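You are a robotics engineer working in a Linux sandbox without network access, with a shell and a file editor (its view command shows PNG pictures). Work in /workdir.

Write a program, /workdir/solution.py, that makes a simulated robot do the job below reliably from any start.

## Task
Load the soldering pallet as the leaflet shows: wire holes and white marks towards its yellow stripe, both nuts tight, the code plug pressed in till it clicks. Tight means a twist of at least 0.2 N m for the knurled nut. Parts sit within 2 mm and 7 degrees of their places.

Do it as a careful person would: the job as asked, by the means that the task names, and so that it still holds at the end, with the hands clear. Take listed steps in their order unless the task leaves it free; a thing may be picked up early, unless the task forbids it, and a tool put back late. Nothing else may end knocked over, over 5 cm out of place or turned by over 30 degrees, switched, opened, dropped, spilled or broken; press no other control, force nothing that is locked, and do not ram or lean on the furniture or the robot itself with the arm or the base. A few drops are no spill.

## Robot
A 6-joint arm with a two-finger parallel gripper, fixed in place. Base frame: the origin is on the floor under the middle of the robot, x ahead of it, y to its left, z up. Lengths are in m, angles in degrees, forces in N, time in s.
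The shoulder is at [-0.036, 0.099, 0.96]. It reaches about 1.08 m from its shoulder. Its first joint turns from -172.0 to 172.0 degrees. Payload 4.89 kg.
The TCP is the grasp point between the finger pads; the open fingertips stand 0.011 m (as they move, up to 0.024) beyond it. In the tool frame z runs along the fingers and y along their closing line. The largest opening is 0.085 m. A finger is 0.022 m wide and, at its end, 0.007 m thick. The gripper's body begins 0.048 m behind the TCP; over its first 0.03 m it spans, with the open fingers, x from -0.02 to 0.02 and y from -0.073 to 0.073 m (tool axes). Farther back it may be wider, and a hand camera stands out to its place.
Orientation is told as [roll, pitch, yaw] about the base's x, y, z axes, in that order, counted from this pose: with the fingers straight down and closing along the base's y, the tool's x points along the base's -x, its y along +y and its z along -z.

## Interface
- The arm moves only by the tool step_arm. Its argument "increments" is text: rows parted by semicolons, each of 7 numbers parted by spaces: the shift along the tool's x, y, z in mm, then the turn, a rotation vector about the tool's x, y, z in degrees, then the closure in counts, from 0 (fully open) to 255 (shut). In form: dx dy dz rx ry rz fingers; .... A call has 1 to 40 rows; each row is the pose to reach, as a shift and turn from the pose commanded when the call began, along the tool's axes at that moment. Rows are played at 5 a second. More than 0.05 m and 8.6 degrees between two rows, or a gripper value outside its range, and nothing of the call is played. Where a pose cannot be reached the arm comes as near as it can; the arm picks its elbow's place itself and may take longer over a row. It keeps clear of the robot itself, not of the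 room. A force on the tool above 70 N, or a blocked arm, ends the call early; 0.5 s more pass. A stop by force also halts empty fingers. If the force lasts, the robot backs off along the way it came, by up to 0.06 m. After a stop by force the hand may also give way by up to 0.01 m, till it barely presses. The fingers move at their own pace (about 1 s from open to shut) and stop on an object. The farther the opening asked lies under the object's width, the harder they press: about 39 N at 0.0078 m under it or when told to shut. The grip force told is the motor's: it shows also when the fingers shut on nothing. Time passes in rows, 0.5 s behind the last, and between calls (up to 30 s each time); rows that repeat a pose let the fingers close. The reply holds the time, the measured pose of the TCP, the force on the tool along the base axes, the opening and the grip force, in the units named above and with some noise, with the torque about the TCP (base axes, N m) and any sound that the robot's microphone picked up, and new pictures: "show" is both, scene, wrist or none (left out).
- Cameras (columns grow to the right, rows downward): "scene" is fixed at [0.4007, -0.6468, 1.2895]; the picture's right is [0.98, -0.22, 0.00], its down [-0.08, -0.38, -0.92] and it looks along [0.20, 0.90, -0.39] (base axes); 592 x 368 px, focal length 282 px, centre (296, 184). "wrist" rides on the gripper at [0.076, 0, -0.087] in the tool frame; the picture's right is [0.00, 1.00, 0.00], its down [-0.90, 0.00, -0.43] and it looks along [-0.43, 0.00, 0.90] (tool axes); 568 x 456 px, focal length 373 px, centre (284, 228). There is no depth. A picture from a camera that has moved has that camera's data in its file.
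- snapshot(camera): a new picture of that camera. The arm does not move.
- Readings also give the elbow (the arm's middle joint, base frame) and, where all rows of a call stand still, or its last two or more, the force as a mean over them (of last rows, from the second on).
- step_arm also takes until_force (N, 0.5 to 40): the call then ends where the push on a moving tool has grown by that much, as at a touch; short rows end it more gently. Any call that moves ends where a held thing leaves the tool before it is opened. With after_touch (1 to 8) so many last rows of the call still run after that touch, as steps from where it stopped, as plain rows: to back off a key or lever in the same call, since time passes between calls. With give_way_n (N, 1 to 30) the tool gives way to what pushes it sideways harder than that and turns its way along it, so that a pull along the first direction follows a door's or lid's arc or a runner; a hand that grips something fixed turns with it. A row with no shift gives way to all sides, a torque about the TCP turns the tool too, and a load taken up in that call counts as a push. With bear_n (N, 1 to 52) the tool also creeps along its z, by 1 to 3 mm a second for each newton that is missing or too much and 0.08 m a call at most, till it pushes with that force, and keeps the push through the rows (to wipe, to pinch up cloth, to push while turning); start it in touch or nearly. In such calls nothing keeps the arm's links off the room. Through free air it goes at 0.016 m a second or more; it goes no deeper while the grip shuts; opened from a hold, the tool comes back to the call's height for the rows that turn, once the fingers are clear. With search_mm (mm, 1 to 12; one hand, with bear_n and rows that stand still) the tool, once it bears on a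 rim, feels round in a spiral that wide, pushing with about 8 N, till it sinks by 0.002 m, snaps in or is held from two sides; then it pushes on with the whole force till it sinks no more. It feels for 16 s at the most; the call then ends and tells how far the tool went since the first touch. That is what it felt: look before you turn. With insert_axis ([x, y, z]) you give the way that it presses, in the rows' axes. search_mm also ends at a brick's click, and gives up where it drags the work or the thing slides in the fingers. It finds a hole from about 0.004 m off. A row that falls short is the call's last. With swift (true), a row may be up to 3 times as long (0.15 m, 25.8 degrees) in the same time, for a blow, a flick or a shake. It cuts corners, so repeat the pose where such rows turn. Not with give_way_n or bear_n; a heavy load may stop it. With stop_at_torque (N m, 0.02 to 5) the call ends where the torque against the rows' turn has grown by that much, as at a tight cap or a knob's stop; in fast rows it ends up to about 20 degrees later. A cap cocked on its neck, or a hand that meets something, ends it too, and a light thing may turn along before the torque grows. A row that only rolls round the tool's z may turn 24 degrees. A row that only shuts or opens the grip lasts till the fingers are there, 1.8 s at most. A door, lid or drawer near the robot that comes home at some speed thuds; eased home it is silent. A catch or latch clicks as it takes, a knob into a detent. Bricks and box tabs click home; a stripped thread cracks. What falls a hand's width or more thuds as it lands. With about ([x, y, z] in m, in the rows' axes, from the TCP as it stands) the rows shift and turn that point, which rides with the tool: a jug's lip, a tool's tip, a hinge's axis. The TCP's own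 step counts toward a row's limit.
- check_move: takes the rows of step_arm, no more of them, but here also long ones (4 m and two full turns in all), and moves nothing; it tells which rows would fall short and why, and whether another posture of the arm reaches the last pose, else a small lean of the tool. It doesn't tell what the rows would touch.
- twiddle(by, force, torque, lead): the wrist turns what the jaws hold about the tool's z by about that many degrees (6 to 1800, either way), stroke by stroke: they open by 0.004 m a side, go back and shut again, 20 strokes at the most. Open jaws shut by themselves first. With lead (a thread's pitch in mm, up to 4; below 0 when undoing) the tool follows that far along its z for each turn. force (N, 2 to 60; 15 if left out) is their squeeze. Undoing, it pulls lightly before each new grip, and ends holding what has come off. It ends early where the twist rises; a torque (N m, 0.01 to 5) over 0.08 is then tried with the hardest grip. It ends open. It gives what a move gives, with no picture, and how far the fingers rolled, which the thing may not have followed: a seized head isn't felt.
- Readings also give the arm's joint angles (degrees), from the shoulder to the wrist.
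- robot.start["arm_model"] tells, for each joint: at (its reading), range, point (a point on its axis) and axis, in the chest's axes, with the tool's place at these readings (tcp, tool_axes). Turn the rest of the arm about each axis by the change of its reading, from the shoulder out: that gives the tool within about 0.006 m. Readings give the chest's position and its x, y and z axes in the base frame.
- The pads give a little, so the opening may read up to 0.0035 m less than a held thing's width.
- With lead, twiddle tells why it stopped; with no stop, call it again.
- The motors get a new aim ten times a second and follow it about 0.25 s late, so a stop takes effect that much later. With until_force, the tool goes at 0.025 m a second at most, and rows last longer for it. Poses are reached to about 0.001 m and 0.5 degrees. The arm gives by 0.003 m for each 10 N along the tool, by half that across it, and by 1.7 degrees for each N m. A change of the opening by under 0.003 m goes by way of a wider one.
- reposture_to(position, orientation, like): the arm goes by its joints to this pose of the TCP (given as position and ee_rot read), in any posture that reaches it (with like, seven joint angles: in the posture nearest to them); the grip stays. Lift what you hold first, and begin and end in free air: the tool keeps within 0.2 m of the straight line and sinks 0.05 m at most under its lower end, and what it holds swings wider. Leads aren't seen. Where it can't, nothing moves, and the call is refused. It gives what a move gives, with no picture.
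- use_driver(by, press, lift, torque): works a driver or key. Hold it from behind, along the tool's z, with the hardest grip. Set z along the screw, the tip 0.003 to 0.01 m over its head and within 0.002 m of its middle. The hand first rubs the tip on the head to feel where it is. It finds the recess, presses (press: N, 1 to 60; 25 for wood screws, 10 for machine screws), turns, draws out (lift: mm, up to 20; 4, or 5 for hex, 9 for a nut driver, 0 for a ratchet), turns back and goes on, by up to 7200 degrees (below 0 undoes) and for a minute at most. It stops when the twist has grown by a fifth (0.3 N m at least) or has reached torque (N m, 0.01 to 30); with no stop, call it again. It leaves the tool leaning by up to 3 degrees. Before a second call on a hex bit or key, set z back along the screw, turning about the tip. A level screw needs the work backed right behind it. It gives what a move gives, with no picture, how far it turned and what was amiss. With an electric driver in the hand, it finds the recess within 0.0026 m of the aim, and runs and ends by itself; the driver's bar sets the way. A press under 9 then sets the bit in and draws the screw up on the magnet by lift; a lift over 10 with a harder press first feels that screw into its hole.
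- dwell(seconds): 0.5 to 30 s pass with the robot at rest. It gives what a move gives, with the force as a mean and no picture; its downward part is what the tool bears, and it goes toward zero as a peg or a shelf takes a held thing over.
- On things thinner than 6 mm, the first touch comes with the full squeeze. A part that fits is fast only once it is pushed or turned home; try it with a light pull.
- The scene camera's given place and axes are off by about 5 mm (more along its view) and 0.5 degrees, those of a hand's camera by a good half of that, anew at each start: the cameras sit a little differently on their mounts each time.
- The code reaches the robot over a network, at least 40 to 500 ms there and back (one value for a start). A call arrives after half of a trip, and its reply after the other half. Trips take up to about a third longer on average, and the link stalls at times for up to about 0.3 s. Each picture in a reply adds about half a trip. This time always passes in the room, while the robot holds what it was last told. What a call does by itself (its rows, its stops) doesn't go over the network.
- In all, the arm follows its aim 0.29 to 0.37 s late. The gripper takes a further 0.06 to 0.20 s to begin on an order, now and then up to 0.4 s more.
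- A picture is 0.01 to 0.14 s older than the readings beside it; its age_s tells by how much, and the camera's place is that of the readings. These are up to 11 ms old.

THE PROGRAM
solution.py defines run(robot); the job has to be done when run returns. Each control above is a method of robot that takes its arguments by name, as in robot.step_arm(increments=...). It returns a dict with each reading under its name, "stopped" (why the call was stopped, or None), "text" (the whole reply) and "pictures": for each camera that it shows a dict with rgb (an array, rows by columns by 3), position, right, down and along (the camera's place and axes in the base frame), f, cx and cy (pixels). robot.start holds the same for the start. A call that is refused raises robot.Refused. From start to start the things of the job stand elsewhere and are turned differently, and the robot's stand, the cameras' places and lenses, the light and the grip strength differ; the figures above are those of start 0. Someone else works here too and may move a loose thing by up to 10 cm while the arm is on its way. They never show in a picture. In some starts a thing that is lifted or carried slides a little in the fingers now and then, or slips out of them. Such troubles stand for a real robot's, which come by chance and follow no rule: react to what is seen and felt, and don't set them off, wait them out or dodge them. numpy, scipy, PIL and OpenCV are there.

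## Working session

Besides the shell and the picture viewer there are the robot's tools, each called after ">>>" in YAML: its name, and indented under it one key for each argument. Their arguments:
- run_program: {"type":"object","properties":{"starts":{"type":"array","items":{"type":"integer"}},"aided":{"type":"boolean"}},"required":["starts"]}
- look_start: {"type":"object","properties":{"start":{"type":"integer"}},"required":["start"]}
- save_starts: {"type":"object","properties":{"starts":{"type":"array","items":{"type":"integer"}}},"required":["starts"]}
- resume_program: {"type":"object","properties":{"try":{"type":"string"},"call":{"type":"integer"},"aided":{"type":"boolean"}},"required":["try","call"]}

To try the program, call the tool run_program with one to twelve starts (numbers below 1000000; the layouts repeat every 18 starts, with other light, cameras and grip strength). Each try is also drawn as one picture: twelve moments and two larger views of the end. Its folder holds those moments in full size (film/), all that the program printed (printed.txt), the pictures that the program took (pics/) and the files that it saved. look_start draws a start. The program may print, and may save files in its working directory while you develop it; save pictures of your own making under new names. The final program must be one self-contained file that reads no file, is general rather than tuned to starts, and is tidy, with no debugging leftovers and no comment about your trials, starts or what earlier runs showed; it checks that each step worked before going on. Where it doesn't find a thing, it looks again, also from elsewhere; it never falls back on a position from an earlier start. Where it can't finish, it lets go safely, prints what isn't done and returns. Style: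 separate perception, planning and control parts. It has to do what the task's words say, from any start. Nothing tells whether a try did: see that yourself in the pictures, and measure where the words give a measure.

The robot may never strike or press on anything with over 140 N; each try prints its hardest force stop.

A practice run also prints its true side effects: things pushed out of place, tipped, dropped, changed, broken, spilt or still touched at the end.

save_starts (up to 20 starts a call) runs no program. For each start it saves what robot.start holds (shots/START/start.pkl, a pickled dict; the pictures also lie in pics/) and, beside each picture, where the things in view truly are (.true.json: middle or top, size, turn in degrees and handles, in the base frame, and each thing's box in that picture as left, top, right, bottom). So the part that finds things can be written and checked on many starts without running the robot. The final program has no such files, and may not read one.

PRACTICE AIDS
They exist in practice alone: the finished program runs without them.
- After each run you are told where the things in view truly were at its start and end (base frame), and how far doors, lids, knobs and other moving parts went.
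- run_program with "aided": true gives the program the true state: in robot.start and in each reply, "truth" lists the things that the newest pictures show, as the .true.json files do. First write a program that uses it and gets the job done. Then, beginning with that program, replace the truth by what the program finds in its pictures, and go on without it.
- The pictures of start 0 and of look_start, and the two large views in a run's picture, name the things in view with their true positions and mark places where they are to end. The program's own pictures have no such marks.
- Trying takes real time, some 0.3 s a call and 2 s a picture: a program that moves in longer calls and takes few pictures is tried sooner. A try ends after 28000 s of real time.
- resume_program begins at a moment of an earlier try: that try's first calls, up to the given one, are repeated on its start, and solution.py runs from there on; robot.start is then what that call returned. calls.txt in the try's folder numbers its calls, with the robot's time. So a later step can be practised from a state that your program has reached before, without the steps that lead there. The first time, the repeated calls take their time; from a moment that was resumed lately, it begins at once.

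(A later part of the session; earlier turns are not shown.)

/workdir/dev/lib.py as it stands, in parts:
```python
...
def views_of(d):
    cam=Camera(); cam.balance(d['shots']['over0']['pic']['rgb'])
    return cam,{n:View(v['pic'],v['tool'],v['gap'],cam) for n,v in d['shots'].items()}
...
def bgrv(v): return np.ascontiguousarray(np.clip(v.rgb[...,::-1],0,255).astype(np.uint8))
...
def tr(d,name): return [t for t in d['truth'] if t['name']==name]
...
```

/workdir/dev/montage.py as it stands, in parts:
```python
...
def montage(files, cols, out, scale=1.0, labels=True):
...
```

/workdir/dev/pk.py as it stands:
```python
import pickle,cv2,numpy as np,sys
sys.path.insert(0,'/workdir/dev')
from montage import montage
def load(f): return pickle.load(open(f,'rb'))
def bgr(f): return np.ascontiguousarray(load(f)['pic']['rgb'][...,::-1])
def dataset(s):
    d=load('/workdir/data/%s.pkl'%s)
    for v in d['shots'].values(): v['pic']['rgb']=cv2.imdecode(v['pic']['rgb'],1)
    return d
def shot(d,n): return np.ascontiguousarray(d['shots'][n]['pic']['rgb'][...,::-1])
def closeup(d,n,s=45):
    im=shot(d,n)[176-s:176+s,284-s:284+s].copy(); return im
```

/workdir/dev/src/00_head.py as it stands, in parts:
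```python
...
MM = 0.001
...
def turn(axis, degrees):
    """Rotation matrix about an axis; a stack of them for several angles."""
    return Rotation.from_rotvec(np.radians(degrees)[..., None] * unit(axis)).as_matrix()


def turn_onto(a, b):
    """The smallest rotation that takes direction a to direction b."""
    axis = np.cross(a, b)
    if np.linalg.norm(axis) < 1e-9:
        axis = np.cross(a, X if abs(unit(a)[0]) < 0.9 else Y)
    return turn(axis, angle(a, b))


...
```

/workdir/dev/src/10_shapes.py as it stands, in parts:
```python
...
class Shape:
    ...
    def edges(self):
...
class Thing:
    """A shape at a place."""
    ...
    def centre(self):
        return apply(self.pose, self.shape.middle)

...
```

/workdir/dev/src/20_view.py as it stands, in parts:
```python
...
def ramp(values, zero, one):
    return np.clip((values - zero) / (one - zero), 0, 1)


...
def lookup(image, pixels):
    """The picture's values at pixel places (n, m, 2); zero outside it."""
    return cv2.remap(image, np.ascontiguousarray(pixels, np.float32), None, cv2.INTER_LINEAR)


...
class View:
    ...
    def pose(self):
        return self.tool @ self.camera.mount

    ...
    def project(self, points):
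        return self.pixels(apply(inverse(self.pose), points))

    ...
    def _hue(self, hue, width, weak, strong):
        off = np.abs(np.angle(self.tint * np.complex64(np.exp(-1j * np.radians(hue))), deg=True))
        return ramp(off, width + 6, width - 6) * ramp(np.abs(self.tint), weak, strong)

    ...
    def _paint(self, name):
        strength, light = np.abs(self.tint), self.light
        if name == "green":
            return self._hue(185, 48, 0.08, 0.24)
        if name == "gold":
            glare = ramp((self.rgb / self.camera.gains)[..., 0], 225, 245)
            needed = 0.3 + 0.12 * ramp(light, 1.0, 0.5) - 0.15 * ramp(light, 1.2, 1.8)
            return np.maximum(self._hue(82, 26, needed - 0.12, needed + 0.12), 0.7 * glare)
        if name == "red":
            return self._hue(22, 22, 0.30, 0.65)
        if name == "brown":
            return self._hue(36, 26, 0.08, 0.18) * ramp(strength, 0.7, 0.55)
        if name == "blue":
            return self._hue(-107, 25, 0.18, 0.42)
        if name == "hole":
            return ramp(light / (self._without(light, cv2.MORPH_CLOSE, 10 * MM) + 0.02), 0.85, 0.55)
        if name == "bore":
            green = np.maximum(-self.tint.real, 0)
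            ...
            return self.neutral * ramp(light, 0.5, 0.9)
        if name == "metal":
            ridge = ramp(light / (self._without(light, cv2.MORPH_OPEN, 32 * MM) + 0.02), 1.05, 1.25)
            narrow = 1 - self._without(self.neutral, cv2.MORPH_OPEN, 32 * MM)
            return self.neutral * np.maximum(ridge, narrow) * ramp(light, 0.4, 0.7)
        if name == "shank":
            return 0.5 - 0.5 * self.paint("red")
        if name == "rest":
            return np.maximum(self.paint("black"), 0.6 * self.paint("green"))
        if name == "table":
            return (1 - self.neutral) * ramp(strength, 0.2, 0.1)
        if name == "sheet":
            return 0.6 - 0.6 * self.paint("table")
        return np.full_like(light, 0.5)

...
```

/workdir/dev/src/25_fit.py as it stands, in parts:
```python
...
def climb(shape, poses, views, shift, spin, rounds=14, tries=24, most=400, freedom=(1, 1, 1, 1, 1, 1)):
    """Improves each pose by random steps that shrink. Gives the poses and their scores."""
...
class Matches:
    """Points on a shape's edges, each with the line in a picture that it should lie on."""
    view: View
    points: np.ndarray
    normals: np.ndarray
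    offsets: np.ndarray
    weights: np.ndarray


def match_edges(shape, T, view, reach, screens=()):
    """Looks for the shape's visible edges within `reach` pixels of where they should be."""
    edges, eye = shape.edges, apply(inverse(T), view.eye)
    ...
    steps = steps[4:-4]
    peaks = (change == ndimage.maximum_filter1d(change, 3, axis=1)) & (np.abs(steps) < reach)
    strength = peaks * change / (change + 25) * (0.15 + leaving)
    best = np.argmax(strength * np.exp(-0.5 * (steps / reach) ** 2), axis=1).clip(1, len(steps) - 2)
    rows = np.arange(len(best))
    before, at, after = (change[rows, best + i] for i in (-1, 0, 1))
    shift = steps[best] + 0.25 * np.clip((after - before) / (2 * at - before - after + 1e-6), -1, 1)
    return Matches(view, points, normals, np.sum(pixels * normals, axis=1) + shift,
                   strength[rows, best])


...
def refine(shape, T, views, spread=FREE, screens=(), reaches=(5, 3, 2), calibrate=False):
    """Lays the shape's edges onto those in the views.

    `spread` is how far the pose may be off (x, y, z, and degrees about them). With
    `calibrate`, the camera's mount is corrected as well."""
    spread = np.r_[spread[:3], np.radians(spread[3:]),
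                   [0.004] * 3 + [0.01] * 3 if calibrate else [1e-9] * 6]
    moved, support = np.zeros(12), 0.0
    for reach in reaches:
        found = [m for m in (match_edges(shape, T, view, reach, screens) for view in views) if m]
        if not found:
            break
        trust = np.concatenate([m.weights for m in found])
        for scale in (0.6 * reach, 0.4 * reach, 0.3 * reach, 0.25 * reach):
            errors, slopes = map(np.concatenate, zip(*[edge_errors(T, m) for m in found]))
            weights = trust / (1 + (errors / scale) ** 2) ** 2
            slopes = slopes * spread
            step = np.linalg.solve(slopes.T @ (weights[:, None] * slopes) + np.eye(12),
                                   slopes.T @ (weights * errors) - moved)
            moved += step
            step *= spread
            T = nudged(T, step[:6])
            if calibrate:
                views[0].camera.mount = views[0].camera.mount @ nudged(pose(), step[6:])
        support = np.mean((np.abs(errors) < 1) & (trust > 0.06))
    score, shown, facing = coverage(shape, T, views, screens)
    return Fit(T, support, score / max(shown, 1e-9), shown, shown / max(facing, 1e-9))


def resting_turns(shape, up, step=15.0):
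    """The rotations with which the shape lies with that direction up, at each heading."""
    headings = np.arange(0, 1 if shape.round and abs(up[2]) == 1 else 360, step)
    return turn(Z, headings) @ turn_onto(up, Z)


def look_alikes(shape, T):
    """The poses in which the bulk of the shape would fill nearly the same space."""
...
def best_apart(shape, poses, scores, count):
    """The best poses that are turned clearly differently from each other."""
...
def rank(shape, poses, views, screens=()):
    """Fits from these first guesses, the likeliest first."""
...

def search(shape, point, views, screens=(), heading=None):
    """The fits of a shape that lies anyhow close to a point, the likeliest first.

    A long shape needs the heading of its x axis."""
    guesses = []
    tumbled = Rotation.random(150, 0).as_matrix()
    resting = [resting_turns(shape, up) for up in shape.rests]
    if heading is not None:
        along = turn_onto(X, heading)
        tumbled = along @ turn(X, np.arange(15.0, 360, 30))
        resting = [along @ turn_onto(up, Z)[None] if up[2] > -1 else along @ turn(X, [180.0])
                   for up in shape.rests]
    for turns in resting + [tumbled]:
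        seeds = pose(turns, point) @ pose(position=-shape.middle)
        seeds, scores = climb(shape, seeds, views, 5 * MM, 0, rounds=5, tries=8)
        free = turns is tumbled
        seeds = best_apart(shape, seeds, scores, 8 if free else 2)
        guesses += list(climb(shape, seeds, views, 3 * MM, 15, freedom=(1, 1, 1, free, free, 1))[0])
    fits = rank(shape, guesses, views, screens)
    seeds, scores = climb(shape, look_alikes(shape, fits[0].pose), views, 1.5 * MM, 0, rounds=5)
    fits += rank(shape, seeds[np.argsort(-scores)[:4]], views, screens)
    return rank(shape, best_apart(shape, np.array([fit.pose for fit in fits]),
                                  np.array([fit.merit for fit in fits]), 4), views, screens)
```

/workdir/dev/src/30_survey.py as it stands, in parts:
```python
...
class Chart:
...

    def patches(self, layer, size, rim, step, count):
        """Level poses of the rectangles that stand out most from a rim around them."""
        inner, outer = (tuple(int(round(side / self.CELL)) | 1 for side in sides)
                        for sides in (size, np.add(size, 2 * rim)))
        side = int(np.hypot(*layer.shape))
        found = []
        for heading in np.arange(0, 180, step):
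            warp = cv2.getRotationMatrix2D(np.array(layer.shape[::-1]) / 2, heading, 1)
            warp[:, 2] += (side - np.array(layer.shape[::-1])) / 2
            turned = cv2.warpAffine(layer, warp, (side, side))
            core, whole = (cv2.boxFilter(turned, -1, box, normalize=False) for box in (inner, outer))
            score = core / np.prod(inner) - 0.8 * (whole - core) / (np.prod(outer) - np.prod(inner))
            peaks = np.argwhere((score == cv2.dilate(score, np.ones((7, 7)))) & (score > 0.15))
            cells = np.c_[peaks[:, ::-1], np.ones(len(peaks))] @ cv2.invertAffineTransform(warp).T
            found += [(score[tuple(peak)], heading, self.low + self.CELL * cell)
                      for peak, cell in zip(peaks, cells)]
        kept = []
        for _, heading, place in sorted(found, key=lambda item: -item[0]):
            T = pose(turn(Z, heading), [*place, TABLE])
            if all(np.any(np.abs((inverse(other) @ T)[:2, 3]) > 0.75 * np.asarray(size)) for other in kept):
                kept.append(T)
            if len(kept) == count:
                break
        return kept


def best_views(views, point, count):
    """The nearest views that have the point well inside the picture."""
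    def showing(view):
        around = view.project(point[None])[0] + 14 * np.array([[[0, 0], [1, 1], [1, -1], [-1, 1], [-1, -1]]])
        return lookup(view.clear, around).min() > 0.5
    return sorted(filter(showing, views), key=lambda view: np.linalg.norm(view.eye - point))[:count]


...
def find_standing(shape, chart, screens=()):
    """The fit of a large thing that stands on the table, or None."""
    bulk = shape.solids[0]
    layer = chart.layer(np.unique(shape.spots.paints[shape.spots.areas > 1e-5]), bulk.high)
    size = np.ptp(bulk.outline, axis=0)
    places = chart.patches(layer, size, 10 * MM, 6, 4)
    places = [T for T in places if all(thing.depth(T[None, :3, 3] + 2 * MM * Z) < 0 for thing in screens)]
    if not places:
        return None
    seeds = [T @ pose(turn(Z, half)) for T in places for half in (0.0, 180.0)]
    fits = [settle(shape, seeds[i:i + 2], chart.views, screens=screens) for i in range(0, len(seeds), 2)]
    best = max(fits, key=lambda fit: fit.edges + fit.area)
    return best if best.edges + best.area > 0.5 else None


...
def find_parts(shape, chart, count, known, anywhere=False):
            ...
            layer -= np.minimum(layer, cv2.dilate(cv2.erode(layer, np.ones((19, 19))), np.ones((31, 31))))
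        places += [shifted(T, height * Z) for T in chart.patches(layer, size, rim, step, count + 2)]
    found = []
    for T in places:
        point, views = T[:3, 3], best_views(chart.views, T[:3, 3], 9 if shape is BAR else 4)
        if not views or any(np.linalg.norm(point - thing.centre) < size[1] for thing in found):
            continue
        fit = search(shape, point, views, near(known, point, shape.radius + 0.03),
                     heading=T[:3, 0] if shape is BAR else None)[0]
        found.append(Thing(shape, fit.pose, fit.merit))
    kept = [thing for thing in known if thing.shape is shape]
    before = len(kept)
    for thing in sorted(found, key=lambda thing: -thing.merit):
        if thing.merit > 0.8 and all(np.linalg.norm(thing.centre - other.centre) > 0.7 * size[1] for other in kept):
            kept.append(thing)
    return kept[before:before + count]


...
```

```bash
cd /workdir/dev && python3 - <<'E'
p='/workdir/dev/src/20_view.py'; s=open(p).read()
s=s.replace('0.6 * self.paint("green"))','0.5 * self.paint("green"))')
s=s.replace('''            return (1 - self.neutral) * ramp(strength, 0.2, 0.1)
        if name == "sheet":
            return 0.6 - 0.6 * self.paint("table")''','''            return (1 - self.neutral) * (1 - 0.5 * ramp(strength, 0.1, 0.2))
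        if name == "sheet":
            return 0.6 - 0.6 * (1 - self.neutral) * ramp(strength, 0.2, 0.1)''')
s=s.replace('''            return self._hue(22, 22, 0.30, 0.65)''','''            needed = 0.48 - 0.25 * ramp(light, 0.7, 1.2)
            return self._hue(18, 26, 0.65 * needed, 1.35 * needed)''')
open(p,'w').write(s)

p='/workdir/dev/src/25_fit.py'; s=open(p).read()
a=s.index('def search(')
s=s[:a]+'''def search(shape, point, views, screens=(), heading=None):
    """The fits of a shape that lies anyhow close to a point, the likeliest first.

    A board or the bar needs the heading of its x axis."""
    centring = pose(position=-shape.middle)
    guesses, tumbled = [], Rotation.random(150, 0).as_matrix()
    resting = [resting_turns(shape, up) for up in shape.rests]
    if heading is not None:
        ways = turn_onto(X, heading) @ turn(Z, np.array([0.0] if len(shape.twins) > 1 else [0.0, 180.0]))
        tumbled = np.concatenate([way @ turn(X, np.arange(15.0, 360, 30)) for way in ways])
        resting = [ways @ turn(X, np.degrees(np.arctan2(up[1], up[2]))) for up in shape.rests]
        guesses = list(pose(np.concatenate(resting), point) @ centring)
    for turns in resting + [tumbled]:
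        seeds, scores = climb(shape, pose(turns, point) @ centring, views, 5 * MM, 0, rounds=5, tries=8)
        free = turns is tumbled
        seeds = best_apart(shape, seeds, scores, 8 if free else 2)
        guesses += list(climb(shape, seeds, views, 3 * MM, 15, freedom=(1, 1, 1, free, free, 1))[0])
    fits = rank(shape, guesses, views, screens)
    seeds, scores = climb(shape, look_alikes(shape, fits[0].pose), views, 1.5 * MM, 0, rounds=5)
    fits += rank(shape, seeds[np.argsort(-scores)[:4]], views, screens)
    fits = rank(shape, best_apart(shape, np.array([fit.pose for fit in fits]),
                                  np.array([fit.merit for fit in fits]), 4), views, screens)
    if shape.radius > 0.1:
        slides = pose(position=np.arange(-28, 29, 4)[:, None] * MM * X)
        fits[0] = rank(shape, fits[0].pose @ slides, views, screens)[0]
    return fits


'''
s=s.replace('''    weights: np.ndarray


def match_edges''','''    weights: np.ndarray
    paints: np.ndarray


def match_edges''').replace("strength[rows, best])","strength[rows, best], edges.paints[kept])")
s=s.replace('''        support = np.mean((np.abs(errors) < 1) & (trust > 0.06))
''','''        _, kind, counts = np.unique(np.concatenate([m.paints for m in found]),
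                                    return_inverse=True, return_counts=True)
        support = np.average((np.abs(errors) < 1) & (trust > 0.06), weights=counts[kind] ** -0.5)
''')
open(p,'w').write(s)

p='/workdir/dev/src/30_survey.py'; s=open(p).read()
s=s.replace("heading=T[:3, 0] if shape is BAR else None)[0]\n        found.append(Thing(shape, fit.pose, fit.merit))",
"""heading=T[:3, 0] if step < 180 else None)[0]
        thing = Thing(shape, fit.pose, fit.merit)
        if lookup(open_.astype(np.float32), (thing.centre[None, None, :2] - chart.low) / chart.CELL) > 0.5:
            found.append(thing)""")
s=s.replace("def patches(self, layer, size, rim, step, count):","def patches(self, layer, size, rim, step, count, apart=0.75):").replace("> 0.75 * np.asarray(size))","> apart * np.asarray(size))")
s=s.replace("places = chart.patches(layer, size, 10 * MM, 6, 4)","places = chart.patches(layer, size, 10 * MM, 6, 8, apart=0.15)")
s=s.replace("for T in places for half in (0.0, 180.0)]","for T in places[:4] for half in (0.0, 180.0)]")
open(p,'w').write(s)
E
cat > t_dbg.py <<'E'
from lib import *
import pickle
cal=pickle.load(open('/workdir/data/cal.pkl','rb'))
ims=[]
for s,name,paint in [(23,'knurled nut','gold'),(22,'cube relay','blue'),(14,'code plug','red')]:
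    d=dataset(s); cam,V=views_of(d); cam.mount=cal[s][0]; P=cal[s][1][:3,3]
    vs=[V[n] for n in V if n.startswith('surv')]
    for t in tr(d,name):
        c=np.array(t['centre']); row=[]
        for v in best_views(vs,c,4):
            u=v.project(c[None])[0].astype(int); cr=lambda im:cv2.copyMakeBorder(im,25,25,25,25,0)[u[1]:u[1]+50,u[0]:u[0]+50]
            row+=[cr(bgrv(v)),cr(cv2.cvtColor((v.paint(paint)*255).astype(np.uint8),cv2.COLOR_GRAY2BGR))]
        ims+=row+[np.zeros((50,50,3),np.uint8)]*(8-len(row)); print(s,(c-P).round(3),len(row)//2)
montage(ims,8,'/workdir/view/a.png',2.5)
E
python3 t_dbg.py
```

```text
23 [-0.225 -0.235  0.006] 2
23 [-0.029 -0.2    0.021] 4
22 [0.071 0.174 0.011] 3
22 [-0.198 -0.034  0.011] 2
22 [-0.201  0.08   0.011] 3
14 [-0.211 -0.09   0.017] 2
```

View /workdir/view/a.png

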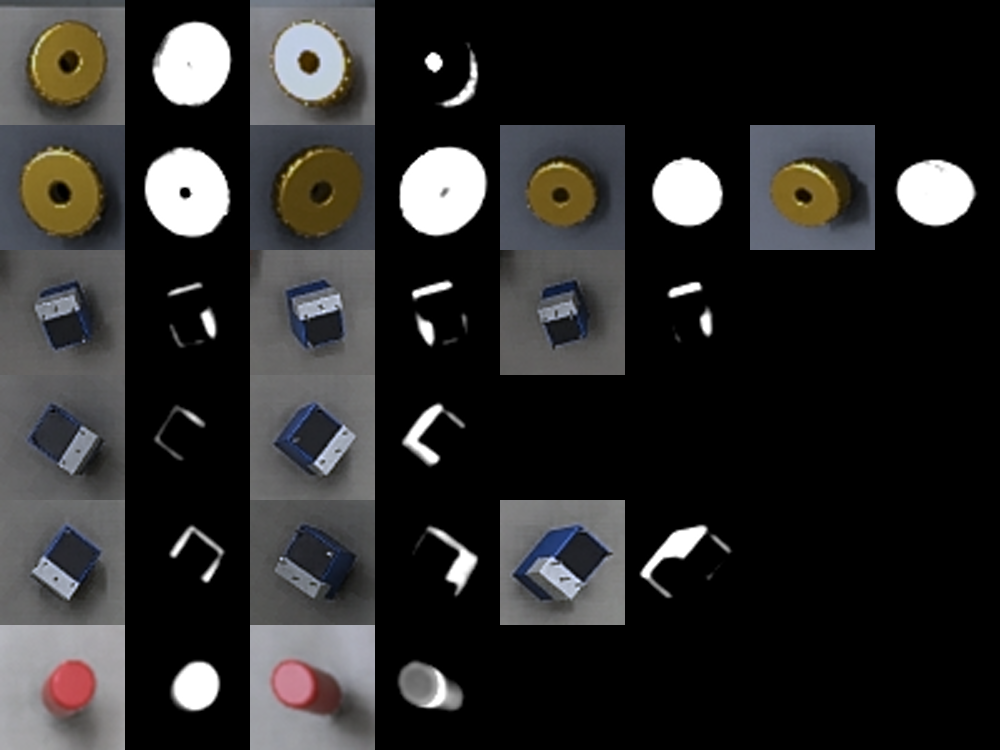

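```bash
cd /workdir; ls; wc -l dev/src/*.py; cat dev/src/00_head.py dev/src/10_shapes.py dev/src/12_things.py dev/src/15_hand.py
```

```text
data
dev
pics
runs
shots
solution.py
start0
view
   98 dev/src/00_head.py
  204 dev/src/10_shapes.py
   80 dev/src/12_things.py
   44 dev/src/15_hand.py
  170 dev/src/20_view.py
  243 dev/src/25_fit.py
  139 dev/src/30_survey.py
  178 dev/src/40_kin.py
   54 dev/src/60_arm.py
 1210 total
"""Loads the soldering pallet: terminals, relays, boards, clamp bar, nuts and code plug.

The file has five parts: geometry and the shapes of the things, perception, planning,
control, and the job that ties them together. Lengths are in metres unless a name or a
comment says millimetres, angles are in degrees, and a pose is a 4 x 4 matrix.
"""
from dataclasses import dataclass, field
from functools import cached_property
from itertools import combinations, product

import cv2
import numpy as np
from scipy import ndimage
from scipy.spatial.transform import Rotation

# ======================================================================================
# Geometry
# ======================================================================================

MM = 0.001
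X, Y, Z = np.eye(3)


def unit(v):
    v = np.asarray(v, float)
    return v / np.maximum(np.linalg.norm(v, axis=-1, keepdims=True), 1e-12)


def pose(rotation=np.eye(3), position=(0.0, 0.0, 0.0)):
    """One pose, or a stack of them."""
    rotation, position = np.asarray(rotation, float), np.asarray(position, float)
    result = np.zeros(np.broadcast_shapes(rotation.shape[:-2], position.shape[:-1]) + (4, 4))
    result[..., :3, :3], result[..., :3, 3], result[..., 3, 3] = rotation, position, 1.0
    return result


def inverse(T):
    back = np.swapaxes(T[..., :3, :3], -1, -2)
    return pose(back, -(back @ T[..., :3, 3:])[..., 0])


def apply(T, points):
    """Points (n, 3) under one pose or a stack of poses; a single point under one pose."""
    points = np.asarray(points, float)
    if points.ndim == 1:
        return T[..., :3, :3] @ points + T[..., :3, 3]
    return points @ np.swapaxes(T[..., :3, :3], -1, -2) + T[..., None, :3, 3]


def turn(axis, degrees):
    """Rotation matrix about an axis; a stack of them for several angles."""
    return Rotation.from_rotvec(np.radians(degrees)[..., None] * unit(axis)).as_matrix()


def turn_onto(a, b):
    """The smallest rotation that takes direction a to direction b."""
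    axis = np.cross(a, b)
    if np.linalg.norm(axis) < 1e-9:
        axis = np.cross(a, X if abs(unit(a)[0]) < 0.9 else Y)
    return turn(axis, angle(a, b))


def shifted(T, by):
    return pose(T[..., :3, :3], T[..., :3, 3] + by)


def angle(a, b):
    return np.degrees(np.arccos(np.clip(np.sum(unit(a) * unit(b), axis=-1), -1, 1)))


def turn_between(A, B):
    trace = np.sum(A[..., :3, :3] * B[..., :3, :3], axis=(-1, -2))
    return np.degrees(np.arccos(np.clip((trace - 1) / 2, -1, 1)))


def distance(A, B):
    return np.linalg.norm(A[..., :3, 3] - B[..., :3, 3], axis=-1)


def blend(A, B, share):
    """The poses that lie so far along the straight way from A to B."""
    share = np.asarray(share, float)[..., None]
    spin = Rotation.from_matrix(B[:3, :3] @ A[:3, :3].T).as_rotvec()
    return pose(Rotation.from_rotvec(share * spin).as_matrix() @ A[:3, :3],
                A[:3, 3] + share * (B[:3, 3] - A[:3, 3]))


def nudged(T, change):
    """T shifted by change[:3] and turned about its own origin by change[3:] (radians)."""
    return pose(Rotation.from_rotvec(change[..., 3:]).as_matrix() @ T[..., :3, :3],
                T[..., :3, 3] + change[..., :3])


def level(heading, position):
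    """A pose that stands upright with its x axis along the heading."""
    return pose(turn(Z, np.degrees(np.arctan2(heading[1], heading[0]))), position)


# ---- Solids --------------------------------------------------------------------------

@dataclass
class Prism:
    """A convex solid: an outline (counter-clockwise) drawn out along the z of its frame."""
    outline: np.ndarray
    low: float
    high: float
    paint: str
    frame: np.ndarray

    @property
    def flat(self):
        """Whether this is only a painted patch."""
        return self.high - self.low < 0.2 * MM

    def ring(self, z):
        return apply(self.frame, np.c_[self.outline, np.full(len(self.outline), z)])

    def faces(self):
        """Corners and outward normal of the top, the bottom and the sides."""
        top, bottom, up = self.ring(self.high), self.ring(self.low), self.frame[:3, 2]
        faces = [(top, up), (bottom[::-1], -up)]
        for i in range(len(top)):
            faces.append((np.array([bottom[i - 1], bottom[i], top[i], top[i - 1]]),
                          unit(np.cross(top[i] - top[i - 1], up))))
        return faces

    @cached_property
    def planes(self):
        normals = np.array([normal for _, normal in self.faces()])
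        return normals, np.array([corners[0] @ normal for corners, normal in self.faces()])

    @cached_property
    def corners(self):
        return np.vstack([self.ring(self.low), self.ring(self.high)])

    @cached_property
    def sphere(self):
        centre = self.corners.mean(axis=0)
        return centre, np.linalg.norm(self.corners - centre, axis=1).max()

    def depth(self, points):
        """How far points lie inside the solid; below zero outside."""
        normals, offsets = self.planes
        return (offsets - points @ normals.T).min(axis=-1)

    def blocks(self, points, eye):
        """Whether the solid stands between each point and the eye."""
        normals, offsets = self.planes
        room, rate = offsets - 0.15 * MM - points @ normals.T, (eye - points) @ normals.T
        share = room / np.where(np.abs(rate) < 1e-12, 1e-12, rate)
        enter = np.where(rate < 0, share, 0.0).max(axis=-1)
        return enter < np.where(rate > 0, share, 1.0).min(axis=-1)


def block(xs, ys, zs, paint, frame=pose()):
    """A box, from its extents in millimetres."""
    outline = np.array([(xs[0], ys[0]), (xs[1], ys[0]), (xs[1], ys[1]), (xs[0], ys[1])])
    return Prism(outline * MM, zs[0] * MM, zs[1] * MM, paint, frame)


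def disc(x, y, diameter, zs, paint, frame=pose()):
    """A cylinder, from its measures in millimetres."""
    around = np.linspace(0, 2 * np.pi, 24 if diameter > 10 else 12, endpoint=False)
    outline = np.c_[np.cos(around), np.sin(around)] * diameter / 2 + (x, y)
    return Prism(outline * MM, zs[0] * MM, zs[1] * MM, paint, frame)


def coat(z, layer=1):
    """The extent of a patch of paint on a face at that height."""
    return z - 0.02, z + 0.05 * layer


FRONT = pose(turn(X, 90.0))     # for patches on a -y face: x, then z, then -y
UNDER = pose(turn(X, 180.0))    # for patches on an underside: x, then -y, then -z


@dataclass
class Spots:
    """Small pieces of a surface."""
    points: np.ndarray
    normals: np.ndarray
    areas: np.ndarray
    paints: np.ndarray


@dataclass
class Edges:
    """Points on edges, with the normals of the two faces that meet there."""
    points: np.ndarray
    tangents: np.ndarray
    normals: np.ndarray
    paints: np.ndarray


class Shape:
    """What a kind of thing looks like, and the ways that it can lie."""

    def __init__(self, name, prisms, spacing, rests=(Z,), round_=False, two_way=False):
        self.name, self.prisms, self.spacing = name, prisms, spacing * MM
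        self.rests, self.round = np.array(rests, float), round_
        self.twins = pose(turn(Z, np.array([0.0, 180.0] if two_way else [0.0])))
        self.solids = [prism for prism in prisms if not prism.flat]
        self.corners = np.vstack([solid.corners for solid in self.solids])
        self.low, self.high = self.corners.min(axis=0), self.corners.max(axis=0)
        self.middle = (self.low + self.high) / 2
        self.radius = np.linalg.norm(self.corners - self.middle, axis=1).max()

    def _bare(self, points, owner):
        bare = np.ones(len(points), bool)
        for prism in self.prisms:
            if prism is not owner:
                bare &= prism.depth(points) < 0
        return bare

    @cached_property
    def spots(self):
        found = []
        for prism in self.prisms:
            for corners, normal in prism.faces()[:1 if prism.flat else None]:
                points, area = face_grid(corners, normal, self.spacing)
                for point in points[self._bare(points + 0.01 * MM * normal, prism)]:
                    found.append((point, normal, area, prism.paint))
        return Spots(*map(np.array, zip(*found)))

    @cached_property
    def edges(self):
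        found = []
        for prism in self.prisms:
            top, bottom, faces = prism.ring(prism.high), prism.ring(prism.low), prism.faces()
            up, sides = faces[0][1], [normal for _, normal in faces[2:]]
            lines = []
            for i, side in enumerate(sides):
                lines.append((top[i - 1], top[i], up, up if prism.flat else side))
                if not prism.flat:
                    lines.append((bottom[i], bottom[i - 1], -up, side))
                    lines.append((top[i - 1], bottom[i - 1], side, sides[i - 1]))
            for a, b, first, second in lines:
                count = max(1, round(np.linalg.norm(b - a) / self.spacing))
                points = a + (b - a) * ((np.arange(count) + 0.5) / count)[:, None]
                outside = points + 0.01 * MM * (first + second)
                for point in points[self._bare(outside, prism)]:
                    found.append((point, unit(b - a), (first, second), prism.paint))
        return Edges(*map(np.array, zip(*found)))

    def turn_between(self, A, B):
        """How differently two poses are turned, as far as that shows."""
        if self.round:
            return angle(A[:3, 2], B[:3, 2])
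        return min(turn_between(A @ twin, B) for twin in self.twins)

    def hides(self, points, eye):
        """Whether points in the shape's frame are hidden from the eye by the shape."""
        hidden = np.zeros(len(points), bool)
        rays = unit(points - eye)
        for solid in self.solids:
            centre, radius = solid.sphere
            near = (rays @ (centre - eye)) ** 2 > (centre - eye) @ (centre - eye) - radius ** 2
            if near.any():
                hidden[near] |= solid.blocks(points[near], eye)
        return hidden


@dataclass(eq=False)
class Thing:
    """A shape at a place."""
    shape: Shape
    pose: np.ndarray
    merit: float = 0.0

    @property
    def centre(self):
        return apply(self.pose, self.shape.middle)

    @property
    def corners(self):
        return apply(self.pose, self.shape.corners)

    def hides(self, points, eye):
        back = inverse(self.pose)
        return self.shape.hides(apply(back, points), apply(back, eye))

    def depth(self, points):
        """How far points lie inside the thing; below zero outside."""
        local = apply(inverse(self.pose), points)
        return np.max([solid.depth(local) for solid in self.shape.solids], axis=0)


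def face_grid(corners, normal, spacing):
    """Evenly spread points on a convex face, and the area that each stands for."""
    along = unit(corners[1] - corners[0])
    axes = np.array([along, np.cross(normal, along)])
    flat = (corners - corners[0]) @ axes.T
    steps = []
    for low, high in zip(flat.min(axis=0), flat.max(axis=0)):
        count = max(1 if len(corners) == 4 else 2, round((high - low) / spacing))
        steps.append(low + (high - low) * (np.arange(count) + 0.5) / count)
    grid = np.array(list(product(*steps)))
    outline = (flat / MM).astype(np.float32)
    grid = grid[[cv2.pointPolygonTest(outline, tuple(point / MM), False) >= 0 for point in grid]]
    return corners[0] + grid @ axes, cv2.contourArea(outline) * MM ** 2 / len(grid)


# ---- The things, in millimetres; each part is drawn the way it goes into the pallet -------

TABLE = 0.74    # height of the table top, in metres
STATIONS = (-72, 0, 72)
STUDS = ((-124, -5), (124, -5))
SOCKET = (122, 38)
BOX_RESTS = (Z, X, -X, Y, -Y, -Z)

PALLET = Shape("pallet", [
    block((-142, 142), (-52, 52), (8, 20), "brown"),
    block((-142, 142), (-52, 52), (0, 8), "grey"),
    block((-95.1, 95.1), (-48.6, -41.4), coat(20), "gold"),
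    disc(*SOCKET, 16, coat(20), "red"), disc(*SOCKET, 8.4, coat(20, 2), "hole"),
    *[block((x - 7.2, x + 7.2), (0.5, 3.5), coat(20), "white") for x in STATIONS],
    *[disc(x + dx, y, 6.3, (20, 31), "metal")
      for x, dx, y in product(STATIONS, (-18.5, 18.5), (-27.5, 27.5))],
    *[disc(x + side * 18.5, side * 27.5, 3, (31, 40), "pin")
      for x, side in product(STATIONS, (-1, 1))],
    *[disc(*stud, 12, (20, 32.8), "metal") for stud in STUDS],
    *[disc(*stud, 5.6, (32.8, 52), "metal") for stud in STUDS]], spacing=5)

TERMINAL = Shape("screw terminal", [
    block((-11.35, 11.35), (-6, 6), (0, 16.6), "green"),
    *[block((x - 2.5, x + 2.5), (6.5, 13.5), coat(6), "bore", FRONT) for x in (-7.6, 0, 7.6)],
    *[disc(x, 0, 5.5, coat(0), "bore", UNDER) for x in (-7.6, 0, 7.6)],
    *[block((x - 0.5, x + 0.5), (-0.5, 0.5), (16.6, 22), "pin") for x in (-7.6, 0, 7.6)]],
    spacing=2, rests=BOX_RESTS)

RELAY = Shape("relay", [
    block((-7.6, 7.6), (-9.4, 9.4), (0, 16.4), "blue"),
    block((-7.8, 7.8), (-9.7, -3.45), (8.5, 16.7), "white"),
    block((-6.85, 6.85), (-3.5, 8.6), coat(16.4), "black"),
    *[block((x - 0.5, x + 0.5), (y - 0.5, y + 0.5), (16.4, 22), "pin")
      for x, y in ((-6, 7.1), (6, 7.1), (-6, -5.1), (6, -5.1), (0, -7.1))]],
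    spacing=2, rests=BOX_RESTS)

BOARD_HOLES = ((-18.5, -27.5, 6.5, 3.3), (18.5, 27.5, 6.5, 3.3), *[
    (x, y, 5, 2.2) for x, y in ((-7.6, -21), (0, -21), (7.6, -21), (-6, 21.95), (6, 21.95),
                                (-6, 9.75), (6, 9.75), (0, 7.75))])
BOARD = Shape("board", [
    block((-23.1, 23.1), (-32.1, 32.1), (0, 1.6), "green"),
    block((-11.15, 17.2), (-31, -28.05), coat(1.6), "gold"),
    *[disc(x, y, ring, coat(1.6), "gold") for x, y, ring, _ in BOARD_HOLES],
    *[disc(x, y, hole, coat(1.6, 2), "hole") for x, y, _, hole in BOARD_HOLES],
    *[disc(x, -y, hole, coat(0), "hole", UNDER) for x, y, _, hole in BOARD_HOLES]],
    spacing=3, rests=(Z, -Z))

BAR = Shape("clamp bar", [
    block((-136, 136), (-9, 9), (2, 12), "metal"),
    *[block((x - 15, x + 15), (-7, 7), (0, 2), "red") for x in STATIONS],
    *[disc(x, 0, 7, coat(12), "hole") for x in (-124, 124)],
    *[disc(x, 0, 7, coat(-2), "hole", UNDER) for x in (-124, 124)]],
    spacing=4, rests=(Z, Y, -Y, -Z), two_way=True)

NUT = Shape("knurled nut", [
    disc(0, 0, 26, (4.8, 12.7), "gold"), disc(0, 0, 13.7, (0, 4.8), "gold"),
    disc(0, 0, 6.7, coat(12.7), "hole"), disc(0, 0, 7.4, coat(0), "hole", UNDER)],
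    spacing=2, rests=(Z, X, -Z), round_=True)

PLUG = Shape("code plug", [disc(0, 0, 14.7, (11.5, 33.3), "red"), disc(0, 0, 5.8, (0, 11.5), "shank")],
             spacing=2, rests=(Z, X, -Z), round_=True)

LEAFLET = Shape("leaflet", [
    block((-210, 210), (0, 4), (0, 328), "sheet", pose(turn(X, -36.0))),
    block((-250, 250), (-45, -1), coat(0), "table"),
    *[block(xs, (0, 70), coat(0), "table") for xs in ((-250, -211), (211, 250))]], spacing=10)

FURNISHINGS = (
    Shape("clamp parts block", [block((-50, 50), (-145, 145), (0, 15), "grey")], 8, two_way=True),
    Shape("flat parts block", [block((-50, 50), (-95, 95), (0, 8), "grey")], 8, two_way=True),
    Shape("board rest", [block((-110, 110), (-38, 38), (0, 4), "rest"),
                         *[block((x + dx - 3, x + dx + 3), (-38, 38), (4, 13), "rest")
                           for x, dx in product((-80, 0, 80), (-12, 12))]], 6, two_way=True),
    Shape("plug carton", [block((-32, 32), (-20, 20), (0, 16), "white"),
                          block((-32, 32), (8.3, 20), coat(16), "green")], 4),
    Shape("board case", [block((-37.5, 37), (-26, 26), (0, 17), "black"),
                         block((-30.5, 30.5), (-17.5, 17.5), coat(17), "gold"),
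                         block((-21, 22), (-15, 0), coat(17, 2), "white")], 4))


# ---- The hand ------------------------------------------------------------------------

FULL_GAP = 0.0851
CAMERA_MOUNT = pose(turn(Y, -25.5) @ turn(Z, 90.0), [0.076, 0, -0.087])


def fingertip(gap):
    """How far the fingertips stand beyond the TCP; they swing back as they open."""
    link = 0.057
    return 0.0243 - 0.94 * (link - np.sqrt(link ** 2 - max(gap / 2 - 0.0046, 0) ** 2))


def finger_boxes(gap):
    """Pad, back and knuckle of both fingers, as (low, high) corners in the tool frame."""
    tip, boxes = fingertip(gap), []
    for half_width, inner, outer, near, far in ((11, 0, 7.3, 0, 38), (8, 7, 13, 5, 40),
                                                (19.5, 0, 24, 38, 62)):
        for side in (-1, 1):
            ys = sorted(side * (gap / 2 + y * MM) for y in (inner, outer))
            boxes.append((np.array([-half_width * MM, ys[0], tip - far * MM]),
                          np.array([half_width * MM, ys[1], tip - near * MM])))
    return boxes


def box_skin(low, high, spacing):
    """Points on the surface of a box."""
    axes = [np.linspace(a, b, max(2, int(np.ceil((b - a) / spacing)) + 1))
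            for a, b in zip(low, high)]
    points = np.array(list(product(*axes)))
    return points[np.any(np.isclose(points, low) | np.isclose(points, high), axis=1)]


def hand_spheres(gap):
    """The hand as spheres (x, y, z, radius) in the tool frame, finest at the fingertips."""
    skins = [box_skin(low, high, spacing) for (low, high), spacing in
             zip(finger_boxes(gap), (0.0055, 0.0055, 0.008, 0.008, 0.014, 0.014))]
    reach = 0.058 + 0.015 * gap / FULL_GAP
    skins.append(box_skin([-0.02, -reach, -0.078], [0.02, reach, -0.048], 0.03))
    skin = np.vstack(skins)
    body = [[0, 0, z, 0.046] for z in np.arange(-0.105, -0.25, -0.027)]
    body += [[0.081, 0, -0.097, 0.024], [0.055, 0, -0.11, 0.016], [-0.04, 0, -0.105, 0.028]]
    return np.vstack([np.c_[skin, np.zeros(len(skin))], body])
```

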